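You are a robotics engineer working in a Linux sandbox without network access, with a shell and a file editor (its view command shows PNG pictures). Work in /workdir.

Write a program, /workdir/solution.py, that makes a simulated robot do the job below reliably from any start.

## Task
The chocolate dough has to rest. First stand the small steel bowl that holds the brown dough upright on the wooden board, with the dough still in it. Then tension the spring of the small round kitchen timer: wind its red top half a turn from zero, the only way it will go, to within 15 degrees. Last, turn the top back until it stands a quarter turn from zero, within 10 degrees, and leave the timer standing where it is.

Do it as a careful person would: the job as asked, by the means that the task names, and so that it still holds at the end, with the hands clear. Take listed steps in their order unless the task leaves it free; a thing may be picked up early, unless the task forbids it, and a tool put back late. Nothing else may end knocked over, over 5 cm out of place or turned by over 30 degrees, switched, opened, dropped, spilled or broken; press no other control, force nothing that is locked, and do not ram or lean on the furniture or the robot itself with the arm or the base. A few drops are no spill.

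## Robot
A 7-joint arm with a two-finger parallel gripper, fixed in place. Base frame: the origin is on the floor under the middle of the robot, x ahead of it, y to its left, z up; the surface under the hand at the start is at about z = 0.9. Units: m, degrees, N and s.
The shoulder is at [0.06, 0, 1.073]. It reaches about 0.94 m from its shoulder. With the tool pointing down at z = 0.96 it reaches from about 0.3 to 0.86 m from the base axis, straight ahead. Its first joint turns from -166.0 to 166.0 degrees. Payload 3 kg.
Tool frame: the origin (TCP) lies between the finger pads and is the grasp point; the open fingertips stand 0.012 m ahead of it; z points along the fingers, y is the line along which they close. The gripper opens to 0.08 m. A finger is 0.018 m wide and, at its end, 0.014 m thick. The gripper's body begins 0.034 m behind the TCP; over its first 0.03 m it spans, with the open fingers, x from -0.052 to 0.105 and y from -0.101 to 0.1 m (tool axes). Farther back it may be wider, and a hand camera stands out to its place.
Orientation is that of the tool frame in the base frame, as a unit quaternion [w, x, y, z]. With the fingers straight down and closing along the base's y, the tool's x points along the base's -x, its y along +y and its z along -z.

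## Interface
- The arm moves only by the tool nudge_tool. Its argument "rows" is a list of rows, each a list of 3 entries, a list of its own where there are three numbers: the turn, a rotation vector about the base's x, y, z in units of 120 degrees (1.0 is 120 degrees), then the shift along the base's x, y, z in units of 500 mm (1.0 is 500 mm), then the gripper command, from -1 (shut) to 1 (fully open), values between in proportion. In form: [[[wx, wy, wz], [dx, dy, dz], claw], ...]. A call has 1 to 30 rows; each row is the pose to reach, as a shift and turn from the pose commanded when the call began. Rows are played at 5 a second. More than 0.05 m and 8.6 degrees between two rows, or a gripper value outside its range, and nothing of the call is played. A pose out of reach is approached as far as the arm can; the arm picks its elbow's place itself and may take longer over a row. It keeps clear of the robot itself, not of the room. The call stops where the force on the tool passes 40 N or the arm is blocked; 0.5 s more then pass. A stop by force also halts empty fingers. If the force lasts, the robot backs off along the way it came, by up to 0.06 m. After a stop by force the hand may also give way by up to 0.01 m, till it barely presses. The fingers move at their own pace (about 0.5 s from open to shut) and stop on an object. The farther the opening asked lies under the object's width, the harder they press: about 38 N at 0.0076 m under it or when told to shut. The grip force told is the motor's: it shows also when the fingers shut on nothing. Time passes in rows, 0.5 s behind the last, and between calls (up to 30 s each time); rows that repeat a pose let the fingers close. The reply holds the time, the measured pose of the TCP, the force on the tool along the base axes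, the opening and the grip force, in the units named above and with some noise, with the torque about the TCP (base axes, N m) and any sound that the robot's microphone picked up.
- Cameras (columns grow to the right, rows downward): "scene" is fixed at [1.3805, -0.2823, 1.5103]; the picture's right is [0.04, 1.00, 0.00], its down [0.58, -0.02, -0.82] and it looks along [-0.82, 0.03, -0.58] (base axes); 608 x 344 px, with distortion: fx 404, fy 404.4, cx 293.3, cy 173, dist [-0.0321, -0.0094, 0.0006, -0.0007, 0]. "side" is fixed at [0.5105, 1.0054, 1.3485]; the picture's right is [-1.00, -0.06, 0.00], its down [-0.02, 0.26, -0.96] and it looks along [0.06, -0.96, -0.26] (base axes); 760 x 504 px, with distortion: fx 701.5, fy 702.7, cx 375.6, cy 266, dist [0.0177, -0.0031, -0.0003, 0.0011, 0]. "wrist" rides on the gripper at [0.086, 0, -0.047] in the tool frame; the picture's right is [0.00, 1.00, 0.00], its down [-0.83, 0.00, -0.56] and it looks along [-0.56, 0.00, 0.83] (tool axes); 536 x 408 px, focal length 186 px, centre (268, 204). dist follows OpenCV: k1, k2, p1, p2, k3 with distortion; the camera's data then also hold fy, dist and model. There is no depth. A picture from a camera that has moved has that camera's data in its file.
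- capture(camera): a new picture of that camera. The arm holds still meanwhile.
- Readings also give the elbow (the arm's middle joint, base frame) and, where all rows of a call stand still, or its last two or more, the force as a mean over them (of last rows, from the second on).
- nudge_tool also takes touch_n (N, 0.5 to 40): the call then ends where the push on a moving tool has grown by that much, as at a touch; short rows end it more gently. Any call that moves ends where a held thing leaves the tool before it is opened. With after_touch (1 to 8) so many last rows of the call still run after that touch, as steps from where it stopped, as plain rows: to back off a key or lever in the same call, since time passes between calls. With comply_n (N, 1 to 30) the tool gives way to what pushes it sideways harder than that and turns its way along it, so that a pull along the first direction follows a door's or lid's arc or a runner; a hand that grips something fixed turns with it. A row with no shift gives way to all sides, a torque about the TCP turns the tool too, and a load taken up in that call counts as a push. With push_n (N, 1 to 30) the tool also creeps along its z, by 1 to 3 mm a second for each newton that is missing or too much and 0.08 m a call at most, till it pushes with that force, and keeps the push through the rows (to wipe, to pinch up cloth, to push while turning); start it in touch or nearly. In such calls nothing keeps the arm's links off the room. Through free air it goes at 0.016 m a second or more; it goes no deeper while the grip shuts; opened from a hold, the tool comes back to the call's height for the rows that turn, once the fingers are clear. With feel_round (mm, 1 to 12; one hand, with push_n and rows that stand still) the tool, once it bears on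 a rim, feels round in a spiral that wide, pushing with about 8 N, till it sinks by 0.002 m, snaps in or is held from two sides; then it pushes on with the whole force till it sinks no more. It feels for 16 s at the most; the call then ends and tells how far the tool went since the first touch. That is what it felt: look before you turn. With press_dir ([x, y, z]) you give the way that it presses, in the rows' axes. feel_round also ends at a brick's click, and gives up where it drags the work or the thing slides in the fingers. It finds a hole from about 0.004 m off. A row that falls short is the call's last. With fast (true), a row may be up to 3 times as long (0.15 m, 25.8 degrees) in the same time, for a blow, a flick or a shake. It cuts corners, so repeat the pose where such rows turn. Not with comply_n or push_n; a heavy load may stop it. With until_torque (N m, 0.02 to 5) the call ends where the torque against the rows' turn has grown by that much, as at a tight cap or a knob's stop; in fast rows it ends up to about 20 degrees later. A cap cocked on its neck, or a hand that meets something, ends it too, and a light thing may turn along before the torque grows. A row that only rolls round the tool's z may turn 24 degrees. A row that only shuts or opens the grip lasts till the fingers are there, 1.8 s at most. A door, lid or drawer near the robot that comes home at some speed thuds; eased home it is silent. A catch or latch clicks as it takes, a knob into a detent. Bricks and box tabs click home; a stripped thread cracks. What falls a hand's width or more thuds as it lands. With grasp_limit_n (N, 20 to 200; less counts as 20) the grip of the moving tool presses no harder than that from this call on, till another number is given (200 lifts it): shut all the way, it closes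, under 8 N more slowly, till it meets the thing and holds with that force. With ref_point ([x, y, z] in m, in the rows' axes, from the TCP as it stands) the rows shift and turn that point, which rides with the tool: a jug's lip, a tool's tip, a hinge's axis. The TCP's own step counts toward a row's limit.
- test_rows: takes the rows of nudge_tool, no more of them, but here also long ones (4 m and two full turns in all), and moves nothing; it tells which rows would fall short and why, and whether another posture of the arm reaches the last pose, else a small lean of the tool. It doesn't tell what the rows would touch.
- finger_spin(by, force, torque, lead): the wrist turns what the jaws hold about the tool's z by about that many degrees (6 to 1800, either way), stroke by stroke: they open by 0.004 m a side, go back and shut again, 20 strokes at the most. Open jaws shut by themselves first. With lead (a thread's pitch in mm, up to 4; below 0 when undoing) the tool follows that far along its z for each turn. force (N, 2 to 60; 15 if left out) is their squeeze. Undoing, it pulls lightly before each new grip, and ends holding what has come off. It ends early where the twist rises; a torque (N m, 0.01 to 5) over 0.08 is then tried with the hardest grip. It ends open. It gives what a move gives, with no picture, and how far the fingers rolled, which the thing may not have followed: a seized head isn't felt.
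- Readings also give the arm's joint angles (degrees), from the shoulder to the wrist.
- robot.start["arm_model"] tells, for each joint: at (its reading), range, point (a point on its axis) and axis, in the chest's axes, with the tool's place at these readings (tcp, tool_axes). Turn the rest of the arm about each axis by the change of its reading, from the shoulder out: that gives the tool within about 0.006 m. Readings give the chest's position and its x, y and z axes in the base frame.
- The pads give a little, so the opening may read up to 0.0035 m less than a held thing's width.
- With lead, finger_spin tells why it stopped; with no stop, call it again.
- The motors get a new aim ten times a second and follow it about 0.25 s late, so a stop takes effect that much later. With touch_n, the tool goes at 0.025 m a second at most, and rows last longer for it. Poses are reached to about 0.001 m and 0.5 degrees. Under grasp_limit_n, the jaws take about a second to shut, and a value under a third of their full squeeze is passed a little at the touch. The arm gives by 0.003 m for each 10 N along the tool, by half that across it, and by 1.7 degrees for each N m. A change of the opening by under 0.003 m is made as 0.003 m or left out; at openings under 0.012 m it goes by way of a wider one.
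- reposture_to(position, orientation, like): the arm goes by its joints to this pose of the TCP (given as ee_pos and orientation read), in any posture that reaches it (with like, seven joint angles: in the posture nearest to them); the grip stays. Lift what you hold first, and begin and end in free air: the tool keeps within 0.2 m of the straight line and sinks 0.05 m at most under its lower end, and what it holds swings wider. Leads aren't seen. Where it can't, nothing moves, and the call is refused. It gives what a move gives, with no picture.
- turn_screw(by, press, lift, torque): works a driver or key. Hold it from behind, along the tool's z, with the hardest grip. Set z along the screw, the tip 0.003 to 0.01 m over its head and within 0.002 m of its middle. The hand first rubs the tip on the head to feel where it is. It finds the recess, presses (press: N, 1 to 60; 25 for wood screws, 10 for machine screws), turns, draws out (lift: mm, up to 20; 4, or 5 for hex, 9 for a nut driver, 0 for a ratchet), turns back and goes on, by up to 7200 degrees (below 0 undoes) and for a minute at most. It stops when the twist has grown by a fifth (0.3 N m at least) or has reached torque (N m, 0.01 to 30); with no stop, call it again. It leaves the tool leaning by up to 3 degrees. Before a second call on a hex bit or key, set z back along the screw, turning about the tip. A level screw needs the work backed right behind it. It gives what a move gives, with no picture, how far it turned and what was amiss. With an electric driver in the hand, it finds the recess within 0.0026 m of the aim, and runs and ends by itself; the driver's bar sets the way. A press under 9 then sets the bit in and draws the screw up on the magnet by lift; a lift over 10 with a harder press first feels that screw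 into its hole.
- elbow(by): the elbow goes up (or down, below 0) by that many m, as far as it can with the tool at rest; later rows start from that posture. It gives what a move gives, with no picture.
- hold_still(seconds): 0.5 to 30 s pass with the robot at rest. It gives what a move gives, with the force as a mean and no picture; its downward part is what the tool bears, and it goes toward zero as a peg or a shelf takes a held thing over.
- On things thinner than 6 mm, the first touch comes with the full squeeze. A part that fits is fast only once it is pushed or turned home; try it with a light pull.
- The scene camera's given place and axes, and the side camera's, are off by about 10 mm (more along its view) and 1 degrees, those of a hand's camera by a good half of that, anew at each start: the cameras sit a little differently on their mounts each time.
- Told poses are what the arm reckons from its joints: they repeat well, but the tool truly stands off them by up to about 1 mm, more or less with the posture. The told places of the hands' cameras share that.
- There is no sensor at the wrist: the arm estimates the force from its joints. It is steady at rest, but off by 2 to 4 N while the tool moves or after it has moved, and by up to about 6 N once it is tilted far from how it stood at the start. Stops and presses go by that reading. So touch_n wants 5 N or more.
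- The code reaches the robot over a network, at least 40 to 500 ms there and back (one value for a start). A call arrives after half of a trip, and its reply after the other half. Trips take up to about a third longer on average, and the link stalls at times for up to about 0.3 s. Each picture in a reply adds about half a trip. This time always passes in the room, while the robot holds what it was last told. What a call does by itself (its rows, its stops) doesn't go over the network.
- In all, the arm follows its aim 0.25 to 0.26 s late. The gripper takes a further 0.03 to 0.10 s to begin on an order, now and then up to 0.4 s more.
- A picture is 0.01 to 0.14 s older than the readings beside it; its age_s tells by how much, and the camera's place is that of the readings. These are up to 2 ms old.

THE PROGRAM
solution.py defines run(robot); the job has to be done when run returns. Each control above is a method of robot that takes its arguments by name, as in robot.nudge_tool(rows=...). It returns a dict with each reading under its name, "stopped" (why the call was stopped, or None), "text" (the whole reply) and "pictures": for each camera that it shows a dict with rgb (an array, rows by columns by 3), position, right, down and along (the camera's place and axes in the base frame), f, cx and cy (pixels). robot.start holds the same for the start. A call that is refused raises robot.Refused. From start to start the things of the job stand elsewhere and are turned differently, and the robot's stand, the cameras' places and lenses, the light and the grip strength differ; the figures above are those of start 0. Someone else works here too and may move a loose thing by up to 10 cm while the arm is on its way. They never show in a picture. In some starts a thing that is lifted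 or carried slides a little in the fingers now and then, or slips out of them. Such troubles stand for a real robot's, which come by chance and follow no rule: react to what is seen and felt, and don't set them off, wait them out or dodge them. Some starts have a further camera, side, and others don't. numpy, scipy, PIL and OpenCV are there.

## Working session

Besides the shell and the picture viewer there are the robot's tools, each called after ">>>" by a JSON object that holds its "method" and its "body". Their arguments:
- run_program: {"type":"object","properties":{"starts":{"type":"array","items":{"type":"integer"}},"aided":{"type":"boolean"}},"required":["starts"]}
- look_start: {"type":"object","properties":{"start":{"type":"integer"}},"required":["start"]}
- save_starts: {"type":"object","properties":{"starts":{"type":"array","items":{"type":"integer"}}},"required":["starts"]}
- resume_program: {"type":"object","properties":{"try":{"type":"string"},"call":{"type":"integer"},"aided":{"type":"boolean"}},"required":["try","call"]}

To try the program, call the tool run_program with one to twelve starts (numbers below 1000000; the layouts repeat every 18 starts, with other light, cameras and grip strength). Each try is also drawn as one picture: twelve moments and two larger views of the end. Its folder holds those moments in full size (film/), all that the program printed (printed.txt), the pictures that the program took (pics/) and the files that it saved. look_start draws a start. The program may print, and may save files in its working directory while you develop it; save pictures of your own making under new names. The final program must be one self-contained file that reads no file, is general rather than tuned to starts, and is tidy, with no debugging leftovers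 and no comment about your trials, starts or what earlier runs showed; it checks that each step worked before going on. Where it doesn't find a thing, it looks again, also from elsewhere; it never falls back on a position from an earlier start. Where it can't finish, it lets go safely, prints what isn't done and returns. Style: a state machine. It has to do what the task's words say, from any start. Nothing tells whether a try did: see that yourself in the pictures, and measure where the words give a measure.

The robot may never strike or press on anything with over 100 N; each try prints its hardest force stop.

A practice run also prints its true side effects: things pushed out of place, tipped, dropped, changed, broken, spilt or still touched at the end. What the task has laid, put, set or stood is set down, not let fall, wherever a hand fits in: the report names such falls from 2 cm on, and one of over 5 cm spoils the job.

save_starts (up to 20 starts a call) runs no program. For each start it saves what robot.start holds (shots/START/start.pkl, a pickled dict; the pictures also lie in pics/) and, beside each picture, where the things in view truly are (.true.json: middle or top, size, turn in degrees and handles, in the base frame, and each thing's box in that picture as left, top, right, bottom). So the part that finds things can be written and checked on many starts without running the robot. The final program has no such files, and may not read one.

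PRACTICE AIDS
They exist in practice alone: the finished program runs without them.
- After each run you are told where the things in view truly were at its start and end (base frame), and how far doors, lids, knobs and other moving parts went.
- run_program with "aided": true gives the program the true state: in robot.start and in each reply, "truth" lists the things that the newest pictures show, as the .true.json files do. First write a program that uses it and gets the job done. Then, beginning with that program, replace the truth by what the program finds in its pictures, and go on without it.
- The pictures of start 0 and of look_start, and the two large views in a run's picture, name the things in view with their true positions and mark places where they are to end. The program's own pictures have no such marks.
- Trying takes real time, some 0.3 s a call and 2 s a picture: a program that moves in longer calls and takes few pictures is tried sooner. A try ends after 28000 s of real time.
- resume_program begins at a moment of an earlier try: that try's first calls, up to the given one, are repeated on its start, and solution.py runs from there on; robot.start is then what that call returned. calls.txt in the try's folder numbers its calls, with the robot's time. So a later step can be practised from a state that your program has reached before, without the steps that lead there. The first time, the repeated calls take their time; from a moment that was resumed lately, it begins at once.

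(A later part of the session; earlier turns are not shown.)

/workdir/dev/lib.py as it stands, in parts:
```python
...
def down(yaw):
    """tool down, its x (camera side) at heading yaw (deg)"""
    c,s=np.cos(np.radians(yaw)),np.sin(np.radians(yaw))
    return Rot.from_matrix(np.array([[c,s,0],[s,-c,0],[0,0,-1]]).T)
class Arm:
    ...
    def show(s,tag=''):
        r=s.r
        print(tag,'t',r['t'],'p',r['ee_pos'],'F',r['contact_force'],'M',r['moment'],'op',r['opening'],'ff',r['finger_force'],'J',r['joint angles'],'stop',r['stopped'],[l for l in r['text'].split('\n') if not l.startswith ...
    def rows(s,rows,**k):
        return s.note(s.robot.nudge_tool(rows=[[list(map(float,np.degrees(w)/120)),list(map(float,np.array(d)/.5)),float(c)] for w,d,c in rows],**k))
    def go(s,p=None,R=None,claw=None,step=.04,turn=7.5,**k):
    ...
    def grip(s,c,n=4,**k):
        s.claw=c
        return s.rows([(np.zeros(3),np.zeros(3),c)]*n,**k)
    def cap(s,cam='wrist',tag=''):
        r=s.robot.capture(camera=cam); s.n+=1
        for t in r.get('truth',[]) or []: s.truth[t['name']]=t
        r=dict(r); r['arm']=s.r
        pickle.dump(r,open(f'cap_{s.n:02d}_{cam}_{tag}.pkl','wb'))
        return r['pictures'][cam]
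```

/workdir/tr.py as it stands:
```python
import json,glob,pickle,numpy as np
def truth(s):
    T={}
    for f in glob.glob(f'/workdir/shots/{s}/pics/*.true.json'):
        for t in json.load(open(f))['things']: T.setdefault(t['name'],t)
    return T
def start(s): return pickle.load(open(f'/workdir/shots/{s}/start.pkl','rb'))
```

View /tmp/a.png

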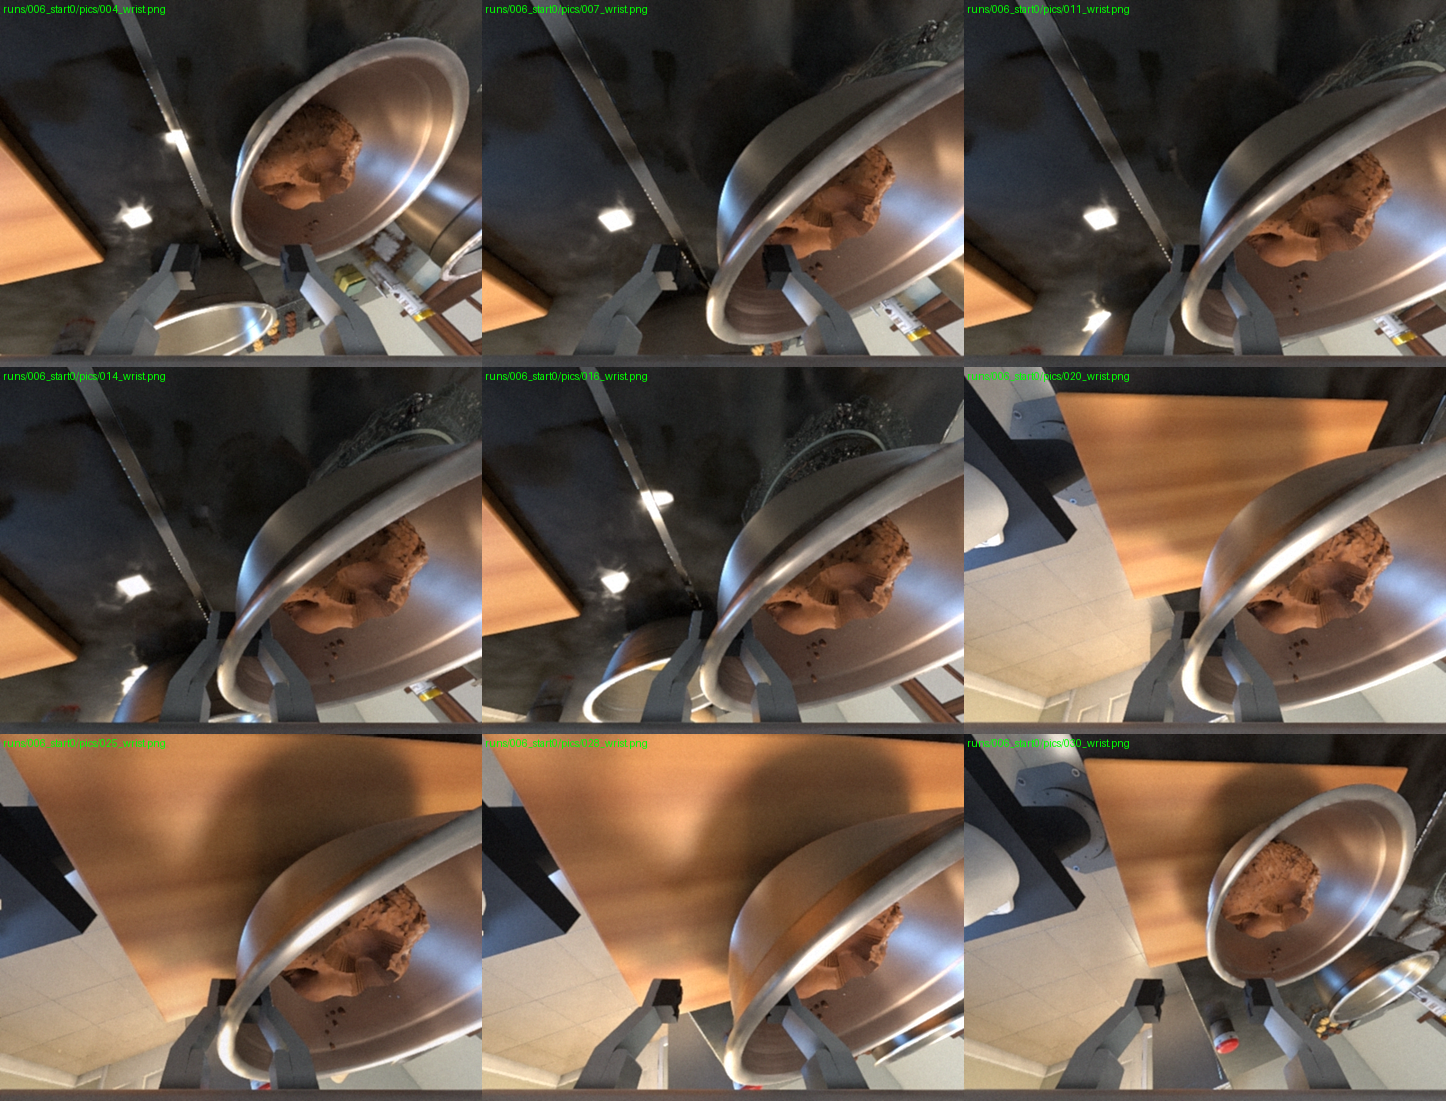

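View /tmp/b.png

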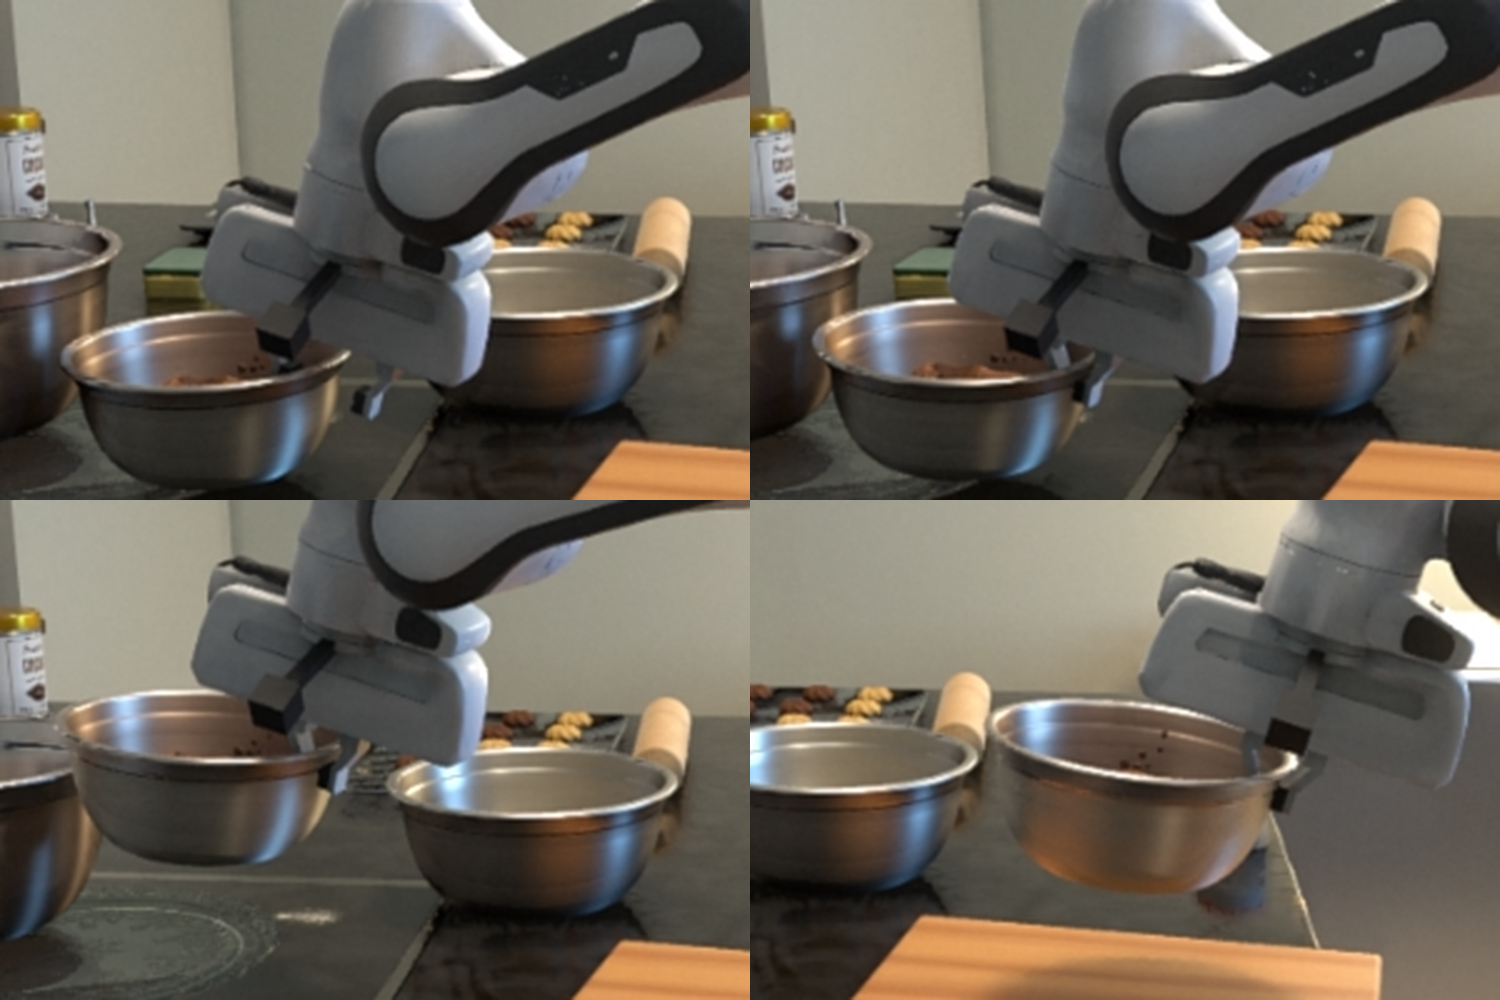

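```bash
cd /workdir; cat > dev/e4.py <<'E'
def run(robot):
    a=Arm(robot); T=a.truth
    t=np.array(T['dial']['centre'])
    h=np.degrees(np.arctan2(t[1],t[0]-.06))+180
    a.go([t[0],t[1],1.1],down(h))
    a.go([t[0],t[1],1.0],down(h+90)); a.go([t[0],t[1],1.0],down(h+195))
    a.go([t[0],t[1],.955],step=.02)
    for k in range(8):
        a.go([t[0],t[1],.955],down(h+195-43*k)); a.cap(tag=f'y{(h+195-43*k)%360:.0f}'); print((h+195-43*k)%360, a.r['joint angles'])
    a.go([t[0],t[1],1.0],down(h))
    a.grip(-1); a.go([t[0],t[1],.985],down(h)); a.go([t[0],t[1],.96],step=.004,touch_n=6); a.show('top')
    a.go([t[0],t[1],1.05]);a.show()
E
cat dev/lib.py dev/e4.py > solution.py
```

```text
(no output)
```

>>> {"method": "run_program", "body": {"starts": [0], "aided": true}}

```text
start 0: the program ran to its end; ended at 36 s after 25 calls; force stops 0; side effects: none; picture: runs/007_start0/film.png
truly, at the start (base frame, m): small steel bowl middle [0.918, -0.161, 0.959], turned -90.0 degrees; wooden pastry board middle [0.487, -0.092, 0.908], turned 80.0 degrees; dial middle [0.381, -0.5, 0.948], turned to 0.0 degrees (shut 0.0, open 355.0); medium steel bowl middle [0.721, -0.382, 0.952], turned -90.0 degrees; kitchen timer middle [0.381, -0.5, 0.917], turned -91.0 degrees; vanilla batter middle [0.723, -0.386, 0.916]; teaspoon middle [0.625, 0.17, 0.907], turned -96.0 degrees
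truly, at the end (base frame, m): small steel bowl middle [0.918, -0.161, 0.959], turned -90.0 degrees; wooden pastry board middle [0.487, -0.092, 0.908], turned 80.0 degrees; dial middle [0.381, -0.5, 0.948], turned to -0.0 degrees (shut 0.0, open 355.0); kitchen timer middle [0.381, -0.5, 0.917], turned -91.0 degrees; medium steel bowl middle [0.721, -0.382, 0.952], turned -90.0 degrees; vanilla batter middle [0.723, -0.386, 0.916]
truly, parts that move: dial turns from 0 (shut) to 355 (open) degrees: 0 at the start, 0 to 0 on the way, -0 at the end; right cupboard door turns from 0 (shut) to 108 (open) degrees: 0 at the start, 0 to 0 on the way, 0 at the end
317.7004629355828 [-53.0, 15.6, -4.5, 115.8, 1.8, 48.8, -196.1]
274.7004629355828 [-48.1, 15.8, -9.5, 116.1, 3.2, 48.3, -154.1]
231.70046293558278 [-43.3, 16.0, -14.6, 116.0, 5.2, 48.7, -112.4]
188.70046293558278 [-38.4, 16.4, -19.7, 116.0, 7.4, 48.7, -71.0]
145.70046293558278 [-33.4, 17.1, -25.1, 116.0, 9.7, 48.8, -29.7]
102.70046293558278 [-28.0, 18.1, -30.9, 115.6, 12.3, 49.5, 11.9]
59.70046293558278 [-22.1, 19.2, -37.0, 115.8, 14.9, 49.8, 52.8]
16.700462935582777 [-17.7, 20.7, -41.8, 115.4, 17.7, 50.4, 94.3]
top t 34.5 p [0.3815, -0.5002, 0.9738] F [0.0, 1.0, 1.0] M [-0.05, 0.23, 0.08] op 0.0 ff 29.7 J [-30.3, 15.9, -28.4, 114.9, 9.9, 51.5, -6.6] stop stopped in row 5: the force on the tool changed by as much as was asked; the commanded pose now lies on the row's line, as far along as the tool got ["joints allow a turn about the tool's z of: [150.0, -210.0]", "stopped in row 5: the force on the tool changed by as much as was asked; the commanded pose now lies on the row's line, as far along as the tool got"]
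 t 35.6 p [0.3805, -0.4994, 1.0501] F [-1.4, 1.7, 0.4] M [-0.26, 0.07, 0.12] op 0.0 ff 29.4 J [-29.3, 10.1, -29.6, 110.4, 5.9, 60.9, -4.0] stop None ["joints allow a turn about the tool's z of: [120.0, -200.0]"]
```

```bash
cd /workdir; python3 - <<'E'
from PIL import Image
import glob
f=sorted(glob.glob('/workdir/runs/007_start0/pics/*wrist.png'))[1:]
M=Image.new('RGB',(1600,1000))
for k,x in enumerate(f):
    M.paste(Image.open(x).crop((168,140,368,390)).resize((400,500),Image.LANCZOS),(k%4*400,k//4*500))
M.save('/tmp/b.png')
E
```

```text
(no output)
```

View /tmp/b.png

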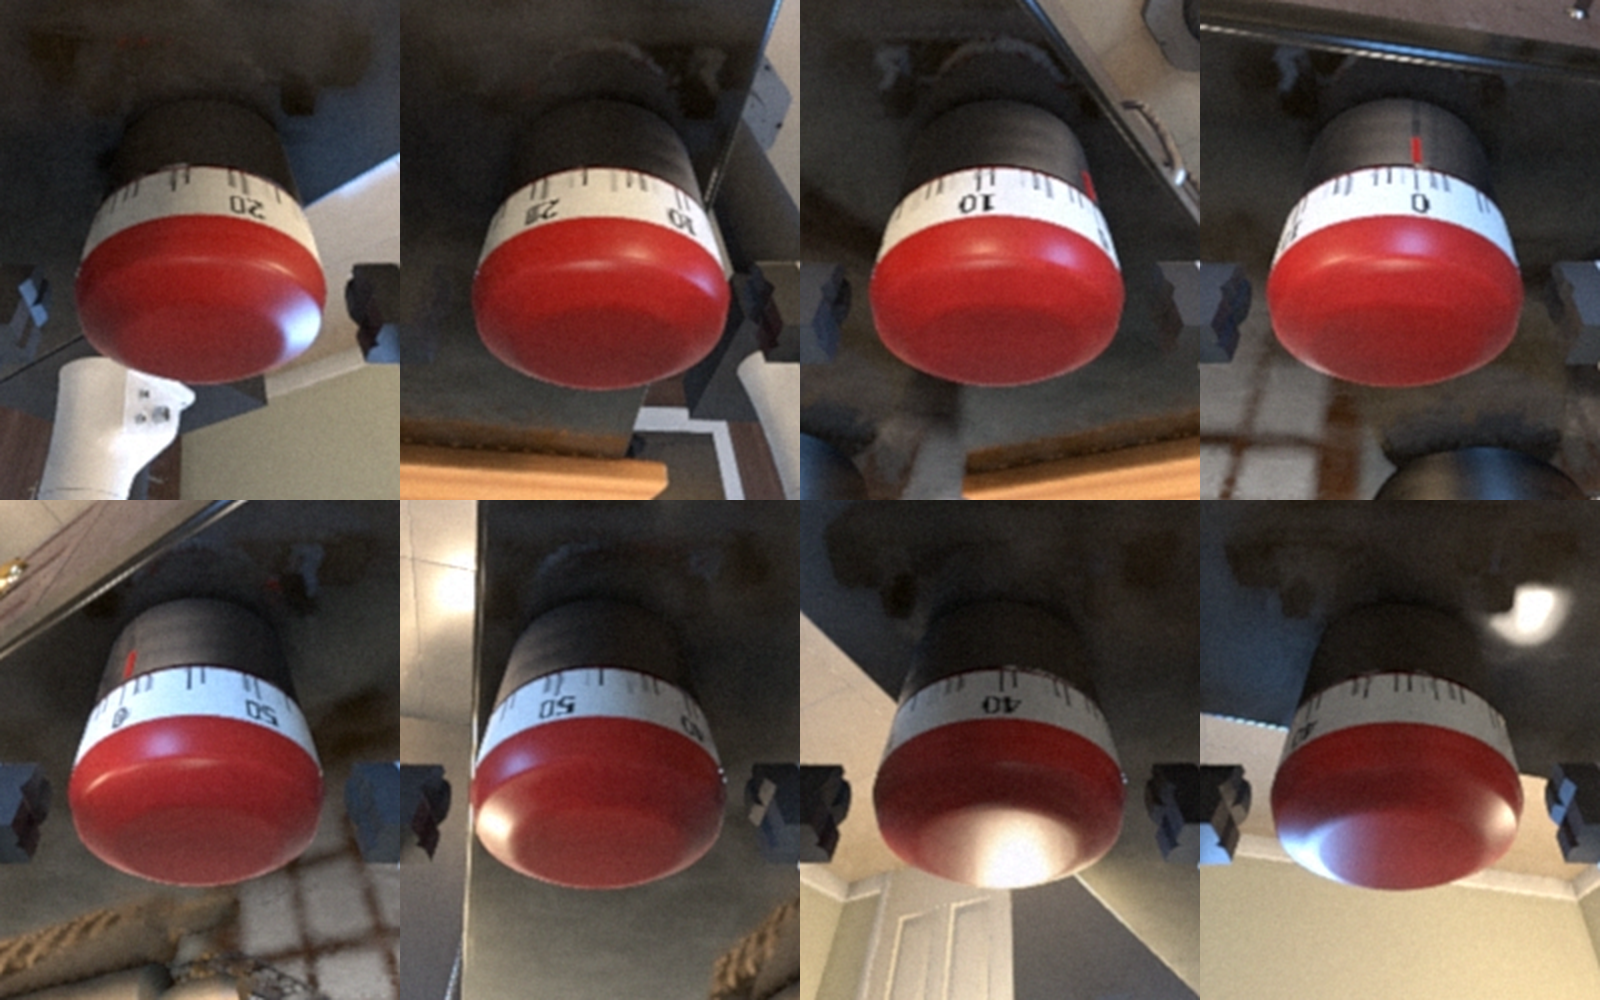

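```bash
cd /workdir; cat > dev/e5.py <<'E'
def run(robot):
    a=Arm(robot); T=a.truth; Z=np.zeros(3)
    def st(tag):
        a.cap(tag=tag); r=a.r
        print(tag,r['ee_pos'],'F',r['contact_force'],'op',r['opening'],r['finger_force'],r['stopped'],'dial',T['dial']['now'],'base',T['kitchen timer']['yaw'],T['kitchen timer']['centre'])
    t=np.array(T['dial']['centre'])
    h=np.degrees(np.arctan2(t[1],t[0]-.06))+180+130
    a.go([t[0],t[1],1.1],down(h-130))
    a.go([t[0],t[1],1.0],down(h))
    for depth,lean in ((.002,0),(.004,0),(.006,0),(.008,15)):
        t=np.array(T['dial']['centre'])
        R=down(h)*Rot.from_euler('y',-lean,degrees=True)
        a.go([t[0],t[1],.98],R)
        a.go([t[0],t[1],.955],R,step=.02); a.go([t[0],t[1],.955],R)
        a.grip(-1); st(f'shut {depth} {lean} z={a.R.apply([0,0,1]).round(2)} x={a.R.apply([1,0,0]).round(2)}')
        a.rows([(Z,[0,0,-depth*k],-1) for k in (.5,1,1)]); st('press')
        for by in (90,90,-90,-90):
            n=12; a.rows([(np.radians([0,0,-by*i/n]),Z,-1) for i in range(1,n+1)]); st(f'   {by}')
        a.rows([(Z,[0,0,depth*k],-1) for k in (.5,1,1)]); a.grip(1); st('open')
E
cat dev/lib.py dev/e5.py > solution.py
cat > geo.py <<'E'
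import numpy as np, cv2
def rays(P,uv):
    uv=np.asarray(uv,float).reshape(-1,1,2)
    K=np.array([[P['f'],0,P['cx']],[0,P.get('fy',P['f']),P['cy']],[0,0,1]])
    n=cv2.undistortPoints(uv,K,np.array(P.get('dist',np.zeros(5)),float)).reshape(-1,2)
    return n[:,:1]*P['right']+n[:,1:]*P['down']+P['along']
def hit(P,uv,z):
    d=rays(P,uv); return P['position']+d*((z-P['position'][2])/d[:,2:])
E
python3 -c "
from tr import *; from geo import *
for s,uv in ((0,(383,104)),(5,(1755-1216,590-344)),(8,(1630-1216,868-688)),(10,(728-608,215)),(11,(1616-1216,165))):
    print(s,hit(start(s)['pictures']['scene'],[uv],.75), truth(s)['small steel bowl']['yaw'])
print({tuple(truth(s)['dial']['axis']) for s in range(18)})
import pickle
for t in pickle.load(open('runs/003_start2/cap_09_wrist_.pkl','rb'))['truth']: print(t)
" | cut -c1-220
```

```text
0 [[-0.19626649  0.16971912  0.75      ]] -90.0
5 [[-0.14387253  0.17774219  0.75      ]] -45.0
8 [[-0.17694494  0.18467513  0.75      ]] 0.0
10 [[-0.15549442  0.19463482  0.75      ]] 0.0
11 [[-0.12702831  0.17016734  0.75      ]] -45.0
{(0.0, 0.0, -1.0)}
{'name': 'small steel bowl', 'centre': [0.868, -0.061, 0.959], 'size': [0.201, 0.201, 0.089], 'yaw': -90.0, 'tilt': 0, 'foot_top_z': [0.914, 1.003]}
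{'name': 'wooden pastry board', 'centre': [0.47, 0.032, 0.908], 'size': [0.24, 0.34, 0.016], 'yaw': 0.0, 'tilt': 0, 'foot_top_z': [0.9, 0.916]}
{'name': 'dial', 'centre': [0.481, -0.212, 0.948], 'moves': 'turns', 'axis': [0.0, 0.0, -1.0], 'pivot': [0.481, -0.212, 0.939], 'now': 0.0, 'shut_open': [0.0, 355.0]}
{'name': 'chocolate dough', 'centre': [0.864, -0.057, 0.94], 'corners': [[0.916, -0.093, 0.951], [0.899, -0.014, 0.938], [0.806, -0.029, 0.937], [0.831, -0.11, 0.929]], 'top_z': 0.97}
{'name': 'medium steel bowl', 'centre': [0.671, -0.282, 0.952], 'size': [0.238, 0.238, 0.103], 'yaw': -90.0, 'tilt': 0, 'foot_top_z': [0.9, 1.004]}
{'name': 'glass cake plate', 'centre': [0.983, -0.103, 0.908], 'size': [0.29, 0.29, 0.011], 'yaw': -90.0, 'tilt': 0, 'foot_top_z': [0.903, 0.914]}
{'name': 'vanilla batter', 'centre': [0.673, -0.286, 0.916], 'corners': [[0.751, -0.275, 0.918], [0.663, -0.203, 0.917], [0.592, -0.274, 0.917], [0.672, -0.367, 0.923]], 'top_z': 0.93}
{'name': 'hob plus key', 'centre': [0.764, 0.195, 0.903], 'handles': [[0.764, 0.195, 0.904]], 'moves': 'slides', 'axis': [0.0, 0.0, -1.0], 'now': -0.0, 'shut_open': [0.0, 0.002]}
{'name': 'large steel bowl', 'centre': [1.094, -0.133, 0.982], 'size': [0.26, 0.26, 0.136], 'yaw': -90.0, 'tilt': 0, 'foot_top_z': [0.914, 1.05]}
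{'name': 'hob minus key', 'centre': [0.764, 0.235, 0.903], 'handles': [[0.764, 0.235, 0.904]], 'moves': 'slides', 'axis': [0.0, 0.0, -1.0], 'now': -0.0, 'shut_open': [0.0, 0.002]}
{'name': 'kitchen timer', 'centre': [0.481, -0.212, 0.917], 'size': [0.062, 0.062, 0.034], 'yaw': 110.0, 'tilt': 0, 'foot_top_z': [0.9, 0.934]}
{'name': 'small measuring cup', 'centre': [1.095, 0.118, 0.963], 'size': [0.116, 0.061, 0.036], 'yaw': -78.0, 'tilt': 3, 'foot_top_z': [0.943, 0.983]}
```

>>> {"method": "run_program", "body": {"starts": [0], "aided": true}}

```text
start 0: the program ran to its end; ended at 93 s after 74 calls; force stops 0; side effects: none; picture: runs/008_start0/film.png
truly, at the start (base frame, m): small steel bowl middle [0.918, -0.161, 0.959], turned -90.0 degrees; wooden pastry board middle [0.487, -0.092, 0.908], turned 80.0 degrees; dial middle [0.381, -0.5, 0.948], turned to 0.0 degrees (shut 0.0, open 355.0); medium steel bowl middle [0.721, -0.382, 0.952], turned -90.0 degrees; kitchen timer middle [0.381, -0.5, 0.917], turned -91.0 degrees; vanilla batter middle [0.723, -0.386, 0.916]; teaspoon middle [0.625, 0.17, 0.907], turned -96.0 degrees
truly, at the end (base frame, m): small steel bowl middle [0.918, -0.161, 0.959], turned -90.0 degrees; wooden pastry board middle [0.487, -0.092, 0.908], turned 80.0 degrees; dial middle [0.384, -0.501, 0.948], turned to 1.3 degrees (shut 0.0, open 355.0); kitchen timer middle [0.384, -0.501, 0.917], turned -90.0 degrees; medium steel bowl middle [0.721, -0.382, 0.952], turned -90.0 degrees; vanilla batter middle [0.723, -0.386, 0.916]; rolling pin middle [0.65, -0.85, 0.928], turned -88.0 degrees
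truly, parts that move: dial turns from 0 (shut) to 355 (open) degrees: 0 at the start, 0 to 180.2 on the way, 1.3 at the end; right cupboard door turns from 0 (shut) to 108 (open) degrees: 0 at the start, 0 to 0 on the way, 0 at the end
9 -0.96  0.  ] [0.3828, -0.4992, 0.9549] F [-0.3, 0.6, 0.0] op 0.0611 37.7 None dial 0.0 base -91.0 [0.383, -0.5, 0.917]
press [0.3828, -0.4993, 0.9549] F [-1.7, 3.0, 7.5] op 0.0611 37.7 None dial 0.0 base -91.0 [0.383, -0.5, 0.917]
   90 [0.383, -0.5013, 0.955] F [0.4, -0.7, 6.6] op 0.0611 38.1 None dial 87.7 base -94.0 [0.382, -0.501, 0.917]
   90 [0.3823, -0.5011, 0.9551] F [-0.9, 0.1, 7.2] op 0.0611 38.3 None dial 176.9 base -94.0 [0.383, -0.5, 0.917]
   -90 [0.3837, -0.5002, 0.9549] F [1.1, -1.1, 7.4] op 0.0611 38.1 None dial 87.5 base -94.0 [0.383, -0.5, 0.917]
   -90 [0.3829, -0.4993, 0.955] F [-1.2, 3.3, 7.0] op 0.0611 37.7 None dial -0.0 base -92.0 [0.383, -0.501, 0.917]
open [0.3829, -0.4994, 0.955] F [-0.3, 0.5, -0.8] op 0.0799 0.0 None dial 0.0 base -92.0 [0.383, -0.501, 0.917]
shut 0.006 0 z=[-0. -0. -1.] x=[-0.3  -0.96  0.  ] [0.3832, -0.501, 0.9541] F [-1.0, 1.5, 0.4] op 0.0611 38.3 None dial 0.0 base -92.0 [0.383, -0.501, 0.917]
press [0.3832, -0.501, 0.954] F [-2.7, 4.4, 9.6] op 0.0611 38.1 None dial 0.0 base -92.0 [0.383, -0.501, 0.917]
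   90 [0.3832, -0.5009, 0.954] F [-1.7, 3.9, 8.5] op 0.0611 38.2 None dial 90.0 base -92.0 [0.384, -0.501, 0.917]
   90 [0.3835, -0.501, 0.954] F [-0.6, -0.1, 7.7] op 0.0611 37.9 None dial 179.9 base -92.0 [0.384, -0.501, 0.917]
   -90 [0.3834, -0.5012, 0.954] F [-2.0, 3.3, 9.1] op 0.0611 37.8 None dial 90.1 base -92.0 [0.384, -0.501, 0.917]
   -90 [0.3841, -0.5015, 0.954] F [-0.1, 0.4, 6.7] op 0.0611 38.5 None dial 2.1 base -90.0 [0.385, -0.502, 0.917]
open [0.3835, -0.5004, 0.9541] F [-0.4, 1.2, -1.0] op 0.0799 0.1 None dial 1.9 base -90.0 [0.384, -0.501, 0.917]
shut 0.008 15 z=[ 0.08  0.25 -0.96] x=[-0.29 -0.92 -0.26] [0.3836, -0.5012, 0.9548] F [0.0, 1.5, -0.4] op 0.0611 37.6 None dial 1.5 base -90.0 [0.384, -0.501, 0.917]
press [0.3836, -0.5013, 0.9547] F [-2.1, 5.8, 13.7] op 0.0611 37.5 None dial 1.4 base -90.0 [0.384, -0.501, 0.917]
   90 [0.3833, -0.501, 0.9548] F [-1.1, 6.0, 13.5] op 0.0611 37.9 None dial 91.3 base -90.0 [0.384, -0.501, 0.917]
   90 [0.3845, -0.5013, 0.9548] F [-2.5, 4.4, 16.6] op 0.0611 37.9 None dial 180.2 base -91.0 [0.385, -0.502, 0.917]
   -90 [0.3842, -0.5019, 0.9549] F [-0.8, 5.0, 12.8] op 0.0611 37.6 None dial 90.5 base -91.0 [0.385, -0.502, 0.917]
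   -90 [0.3844, -0.5024, 0.9549] F [0.3, -0.6, 13.5] op 0.0611 38.0 None dial 0.3 base -91.0 [0.385, -0.502, 0.917]
open [0.3834, -0.501, 0.9549] F [-0.4, 0.6, -0.7] op 0.0799 0.1 None dial 1.3 base -90.0 [0.384, -0.501, 0.917]
```

```bash
cd /workdir; cat > dev/a_head.py <<'E'
"""Stand the dough bowl on the board, wind the kitchen timer half a turn and turn it back to a quarter.

Lengths are in m and angles in degrees. A pose of the hand is the array
(x, y, z, yaw, tip, lean): the TCP, the heading of the tool's x (the camera's side), and
the tool's turns out of the vertical about its own x and y.
"""
from collections import Counter, namedtuple

import cv2
import numpy as np
from scipy.optimize import minimize
from scipy.spatial.transform import Rotation

# The things.
COUNTER_Z = 0.9
BOARD_SIZE = (0.34, 0.24)
BOARD_Z = COUNTER_Z + 0.016
BOWL_RADIUS, BOWL_HEIGHT, BOWL_FOOT = 0.1005, 0.089, 0.055
BATTER_RADIUS, BATTER_HEIGHT = 0.119, 0.104
FLANGE = 0.007
TIMER_RADIUS, TIMER_HEIGHT = 0.031, 0.062

# The arm.
SHOULDER = np.array([0.06, 0.0])
REACH = (0.35, 0.80)
ROLLS = (-180.0, 100.0)
FINGERTIP = 0.012
TRAVEL_Z = COUNTER_Z + 0.22
OPEN, HALF_OPEN, SHUT = 1.0, 0.4, -1.0
ROW_TURN, ROWS_A_CALL = 7.5, 22

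# Holding the bowl by its wall.
WALL_RADIUS, WALL_DEPTH, WALL_SLOPE = 0.0895, 0.02, 10.0
CARRY_RIM_Z = BOARD_Z + 0.023 + BOWL_HEIGHT

# Turning the timer's top.
WOUND, SET = 180.0, 90.0
DIAL_DEPTH = 0.007
PRESS_DEPTH = 0.009
RUN_DOWN = 0.1

Round = namedtuple("Round", "xy top radius")
Board = namedtuple("Board", "xy yaw")


def direction(angle):
    return np.stack([np.cos(np.radians(angle)), np.sin(np.radians(angle))], axis=-1)


def bearing(vector):
    return float(np.degrees(np.arctan2(vector[1], vector[0])))


def wrap(angle, period=360.0):
    return (angle + period / 2) % period - period / 2


def distance(a, b):
    return float(np.linalg.norm(np.asarray(a) - b))


def at_height(xy, z):
    xy = np.asarray(xy, float)
    return np.concatenate([xy, np.broadcast_to(z, xy.shape[:-1])[..., None]], axis=-1)

E
cat > dev/c_arm.py <<'E'

# ---------------------------------------------------------------- poses and clearance

FLIP = Rotation.from_euler("x", 180, degrees=True)


def orientation(pose):
    return FLIP * Rotation.from_euler("ZXY", [-pose[3], pose[4], pose[5]], degrees=True)


def hand_pose(xy, z, roll=0.0, tip=0.0, lean=0.0):
    """The pose over xy with the wrist rolled clockwise from 'camera towards the robot'."""
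    return np.array([xy[0], xy[1], z, bearing(xy - SHOULDER) + 180.0 - roll, tip, lean])


def roll_for(xy, yaw):
    """The roll within the wrist's range that comes nearest to this yaw of the hand over xy."""
    middle = np.mean(ROLLS)
    return float(np.clip(middle + wrap(bearing(xy - SHOULDER) + 180.0 - yaw - middle), *ROLLS))


def changed(pose, z=None, dz=0.0, turn=0.0):
    """The pose at another height, or turned clockwise as seen from above."""
    pose = np.array(pose)
    pose[2] = pose[2] + dz if z is None else z
    pose[3] -= turn
    return pose


def withdrawn(pose, by):
    """The pose drawn back along the fingers."""
    return pose - np.r_[orientation(pose).apply([0, 0, by]), 0, 0, 0]


def within_reach(xy):
    offset = xy - SHOULDER
    return SHOULDER + direction(bearing(offset)) * np.clip(np.linalg.norm(offset), *REACH)


def box_points(*spans):
    axes = [np.linspace(low, high, int((high - low) / 0.012) + 2) for low, high in spans]
    return np.stack(np.meshgrid(*axes), axis=-1).reshape(-1, 3)


HAND_POINTS = np.vstack([
    box_points((-0.034, 0.034), (-0.102, 0.102), (-0.064, -0.034)),  # body
    box_points((-0.052, 0.105), (-0.028, 0.028), (-0.064, -0.034)),  # camera and back block
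    box_points((-0.011, 0.011), (-0.064, 0.064), (-0.034, FINGERTIP)),  # open fingers
])


def hand_clearance(pose, obstacles):
    """The least distance between the hand and the obstacles, taken as upright cylinders."""
    points = orientation(pose).apply(HAND_POINTS) + pose[:3]
    gaps = [1.0]
    for thing in obstacles:
        beside = np.linalg.norm(points[:, :2] - thing.xy, axis=1) - thing.radius
        above = points[:, 2] - thing.top
        gaps.append(np.hypot(np.maximum(beside, 0), np.maximum(above, 0)).min())
    return float(min(gaps))


def bowl_clearance(xy, obstacles):
    return min([distance(xy, thing.xy) - thing.radius - BOWL_RADIUS for thing in obstacles] + [1.0])


def wall_pose(xy, rim_z, facing):
    """The pose that holds the wall of a bowl at xy; facing is the heading from the hand to its middle."""
    return np.r_[xy - WALL_RADIUS * direction(facing), rim_z - WALL_DEPTH, facing + 270.0, WALL_SLOPE, 0.0]


def choose_facing(xy, rim_z, obstacles):
    """The side from which to hold a bowl at xy: in reach, clear, and as near the robot's side as can be."""
    def cost(swing):
        pose = wall_pose(xy, rim_z, ahead + swing)
        out_of_reach = distance(pose[:2], within_reach(pose[:2]))
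        crowded = max(0.0, 0.02 - hand_clearance(pose, obstacles))
        return abs(swing) + 4000 * out_of_reach + 8000 * crowded

    ahead = bearing(xy - SHOULDER)
    return ahead + min(np.arange(-80.0, 61.0, 10.0), key=cost)


def choose_spot(board, obstacles):
    """The place for the bowl: the board's middle, or the nearest place on it that leaves room."""
    slack = np.array(BOARD_SIZE) / 2 - BOWL_FOOT - 0.02
    axes = direction(np.array([board.yaw, board.yaw + 90.0]))
    spots = [board.xy + (slack * (a, b)) @ axes
             for a in np.linspace(-1, 1, 13) for b in np.linspace(-1, 1, 9)]
    return min(spots, key=lambda xy: distance(xy, board.xy)
               + 5 * max(0.0, 0.04 - bowl_clearance(xy, obstacles)))


def board_margin(board, xy):
    """How far the foot of a bowl at xy lies inside the board's edges."""
    local = direction(np.array([board.yaw, board.yaw + 90.0])) @ (xy - board.xy)
    return float(np.min(np.array(BOARD_SIZE) / 2 - np.abs(local)) - BOWL_FOOT)


def carry_path(start, goal, facings, obstacles):
    """Poses that take the bowl from start to goal: low and round the obstacles, or else over them."""
    length = distance(start, goal)
    parts = np.linspace(0, 1, int(length / 0.012) + int(abs(facings[1] - facings[0]) / 4) + 3)
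    parts = parts * parts * (3 - 2 * parts)
    aside = direction(bearing(goal - start) + 90.0)

    def path(bulge, rim_z):
        places = [start + (goal - start) * s + aside * bulge * np.sin(np.pi * s) for s in parts]
        return places, [wall_pose(xy, rim_z, np.interp(s, (0, 1), facings)) for xy, s in zip(places, parts)]

    wanted = min(0.035, *(bowl_clearance(xy, obstacles) - 0.003 for xy in (start, goal)))
    for bulge in sorted(np.arange(-6, 7) * 0.025, key=abs):
        places, poses = path(bulge, CARRY_RIM_Z)
        if (min(bowl_clearance(xy, obstacles) for xy in places) >= wanted
                and min(hand_clearance(pose, obstacles) for pose in poses) >= 0.012):
            return poses
    return path(0.0, max(thing.top for thing in obstacles) + BOWL_HEIGHT + 0.025)[1]


def choose_swing(timer, obstacles):
    """The lean, and the first and last roll, between which the hand can turn freely on the timer."""
    rolls = np.arange(ROLLS[0] + 15, ROLLS[1] - 9, 2.5)
    for margin, least in ((0.014, 45.0), (0.009, 30.0), (0.005, 15.0)):
        for lean in (0.0, -10.0, -15.0, -20.0):
            free = [hand_clearance(hand_pose(timer.xy, timer.top - DIAL_DEPTH, roll, lean=lean), obstacles)
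                    >= margin for roll in rolls]
            edges = np.flatnonzero(np.diff(np.r_[0, free, 0])).reshape(-1, 2)
            spans = [(rolls[first], rolls[behind - 1]) for first, behind in edges]
            first, last = max(spans, key=lambda span: span[1] - span[0], default=(0.0, 0.0))
            if last - first >= least:
                return lean, first, last
    return None


# ---------------------------------------------------------------- the arm

class Arm:
    """Plays poses as rows and keeps the commanded pose (aim) and the measured one (pose)."""

    def __init__(self, robot):
        self.robot = robot
        self.claw = OPEN
        start = robot.start
        self.aim = hand_pose(np.array(start["ee_pos"][:2]), 0.0, roll=start["joint angles"][6])
        self.note(start)
        self.aim = self.pose

    def note(self, reply):
        w, x, y, z = reply["orientation"]
        back, tip, lean = (FLIP.inv() * Rotation.from_quat([x, y, z, w])).as_euler("ZXY", degrees=True)
        self.pose = np.r_[reply["ee_pos"], self.aim[3] + wrap(-back - self.aim[3]), tip, lean]
        self.force = np.array(reply["contact_force"])
        self.opening = reply["opening"]
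        self.time = reply["t"]
        self.reply = reply

    def play(self, poses, pressing=False, **options):
        """Goes through the poses; tells whether the hand got to the last one."""
        for first in range(0, len(poses), ROWS_A_CALL):
            batch = poses[first:first + ROWS_A_CALL]
            undo = orientation(self.aim).inv()
            rows = [[((orientation(pose) * undo).as_rotvec(degrees=True) / 120).tolist(),
                     ((pose[:3] - self.aim[:3]) / 0.5).tolist(), self.claw] for pose in batch]
            reply = self.robot.nudge_tool(rows=rows, **options)
            self.aim = np.array(batch[-1])
            self.note(reply)
            miss = self.pose - self.aim
            short = np.linalg.norm(miss[:3]) > (0.02 if pressing else 0.008) or np.abs(miss[3:]).max() > 4
            if reply["stopped"] or short:
                self.aim = self.pose
                return False
        return True

    def line(self, goal, step=0.03, turn=ROW_TURN, **options):
        """Goes straight to a pose, by at most step and turn a row."""
        change = goal - self.aim
        count = int(max(np.linalg.norm(change[:3]) / step, np.linalg.norm(change[3:]) / turn)) + 1
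        return self.play(list(np.linspace(self.aim, goal, count + 1)[1:]), **options)

    def travel(self, goal):
        """Goes to a pose above everything on the counter, in an arc round the robot."""
        if self.aim[2] < TRAVEL_Z - 0.005 and not self.line(changed(self.aim, z=TRAVEL_Z)):
            return False
        ends = [np.r_[bearing(pose[:2] - SHOULDER), distance(pose[:2], SHOULDER), pose[2:]]
                for pose in (self.aim, changed(goal, z=max(goal[2], TRAVEL_Z)))]
        change = ends[1] - ends[0]
        arc = np.radians(change[0]) * max(ends[0][1], ends[1][1])
        count = int(max(np.linalg.norm([arc, *change[1:3]]) / 0.04, np.linalg.norm(change[3:]) / ROW_TURN)) + 1
        poses = [np.r_[SHOULDER + direction(p[0]) * p[1], p[2:]] for p in np.linspace(*ends, count + 1)[1:]]
        return self.play(poses) and (goal[2] >= TRAVEL_Z or self.line(goal, step=0.025))

    def grip(self, claw):
        self.claw = claw
        return self.play([self.aim] * 4)

    def rest(self, seconds=0.5):
        """Holds still and gives the mean upward force on the tool."""
        self.note(self.robot.hold_still(seconds=seconds))
        return self.force[2]

    def look(self, camera="wrist"):
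        return self.robot.capture(camera=camera)["pictures"][camera]

E
cat > dev/e6.py <<'E'
import pickle
def run(robot):
    a=Arm(robot); T={t['name']:t for t in robot.start['truth']}; log=[]
    def cap(tag,cam='wrist'):
        r=robot.capture(camera=cam)
        for t in r['truth']: T[t['name']]=t
        log.append(dict(tag=tag,pic=r['pictures'][cam],truth=dict(T),pose=a.pose,reply=a.reply))
    def chk(ok,tag):
        if not ok: print('STOP',tag,a.reply['stopped'],a.pose.round(3),a.reply['joint angles'])
    for cam,p in robot.start['pictures'].items(): log.append(dict(tag='start_'+cam,pic=p,truth=dict(T),pose=a.pose))
    xy=lambda n:np.array(T[n]['centre'][:2])
    obs=lambda:[Round(xy('medium steel bowl'),1.004,BATTER_RADIUS),Round(xy('dial'),.962,TIMER_RADIUS)]
    B='small steel bowl'; W='wooden pastry board'
    chk(a.travel(hand_pose(within_reach(xy(W)),1.3)),'ov'); cap('over_board')
    u=direction(bearing(xy(B)-SHOULDER))
    chk(a.travel(hand_pose(within_reach(xy(B)-.15*u),1.22)),'ob'); cap('over_bowl')
    for _ in range(3):
        c=xy(B); top=T[B]['foot_top_z'][1]; f=choose_facing(c,top,obs()); g=wall_pose(c,top,f); a.claw=HALF_OPEN
        chk(a.travel(withdrawn(g,.08)),'pre'); cap('pre')
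        if distance(c,xy(B))<.004: break
        print('bowl moved',c,xy(B))
    chk(a.line(g,step=.012,touch_n=10),'down'); cap('at'); f0=a.rest()
    a.grip(SHUT); cap('shut'); t0=T[B]['tilt']
    chk(a.line(wall_pose(c,CARRY_RIM_Z,f),step=.005),'lift'); f1=a.rest(); cap('lifted')
    print('tilt',t0,T[B]['tilt'],'op',a.opening,'w',round(f1-f0,1),a.reply['finger_force'],T[B]['foot_top_z'])
    spot=choose_spot(Board(xy(W),T[W]['yaw']+90),obs()); f2=choose_facing(spot,1.005,obs())
    chk(a.play(carry_path(c,spot,(f,f2),obs())),'carry'); f1=a.rest(); cap('carried')
    print('tilt',T[B]['tilt'],'op',a.opening,'w',round(f1-f0,1),'swing',round(f2-bearing(spot-SHOULDER)),(xy(B)-spot).round(3),T[B]['foot_top_z'],a.reply['joint angles'])
    ok=a.line(wall_pose(spot,BOARD_Z+BOWL_HEIGHT-.01,f2),step=.003,touch_n=9); f1=a.rest(); cap('down')
    print('down',ok,a.pose[2],round(f1-f0,1),T[B]['tilt'],T[B]['foot_top_z'])
    a.grip(HALF_OPEN); chk(a.line(withdrawn(a.aim,.08),step=.015),'up'); cap('placed')
    a.claw=OPEN
    chk(a.travel(hand_pose(within_reach(spot),1.25,roll=-45)),'chk'); cap('placed2')
    for _ in range(3):
        t=xy('dial'); r=roll_for(t,bearing(xy('medium steel bowl')-t)+90); r=ROLLS[0]+min((r-ROLLS[0])%180,100)
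        chk(a.travel(hand_pose(t,1.12,r+180)),'t1'); cap('timer1')
        chk(a.travel(hand_pose(t,1.12,r)),'t2'); cap('timer2')
        if distance(t,xy('dial'))<.004: break
        print('timer moved',t,xy('dial'))
    a.claw=SHUT
    def around(tag):
        t=xy('dial'); a.claw=SHUT
        chk(a.travel(hand_pose(t,.985,ROLLS[0])),'low')
        for r in np.linspace(*ROLLS,5):
            chk(a.line(hand_pose(t,.985,r)),'low'); cap(tag)
    around('low0')
    t=xy('dial'); timer=Round(t,.962,TIMER_RADIUS)
    ob=[obs()[0],Round(xy(B),1.005,BOWL_RADIUS)]
    lean,r0,r1=choose_swing(timer,ob); print('swing',lean,r0,r1)
    for total in (180,-90):
        n=int(np.ceil(abs(total)/(r1-r0))); by=total/n; mid=(r0+r1)/2
        a.claw=SHUT
        p=hand_pose(xy('dial'),.955,mid-by/2,lean=lean)
        chk(a.travel(changed(p,z=1.04)),'above'); a.grip(OPEN); cap('above')
        chk(a.line(p,step=.01,touch_n=10),'onto')
        for k in range(n):
            chk(a.line(p),'back'); cap('stroke'); f0=a.rest(); a.grip(SHUT); op=a.opening
            chk(a.line(changed(p,dz=-PRESS_DEPTH),step=.004,pressing=True),'press'); f1=a.rest(); y0=a.pose[3]; z0=a.pose[2]
            chk(a.line(changed(p,dz=-PRESS_DEPTH,turn=by),turn=6,pressing=True),'turn'); f2=a.rest(); y1=a.pose[3]; z1=a.pose[2]
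            chk(a.line(changed(p,turn=by),step=.004),'unpress'); a.grip(OPEN); cap('stroked')
            print(' op',op,'F',round(f1-f0,1),round(f2-f0,1),'dz',round(z1-z0,4),'by',round(y0-y1,1),T['dial']['now'],T['kitchen timer']['yaw'],xy('dial'))
        around(f'low{total}')
    a.travel(changed(a.aim,z=1.2))
    pickle.dump(log,open('log.pkl','wb'))
E
cat dev/a_head.py dev/c_arm.py dev/e6.py > solution.py; python3 -c "import solution"
```

```text
(no output)
```

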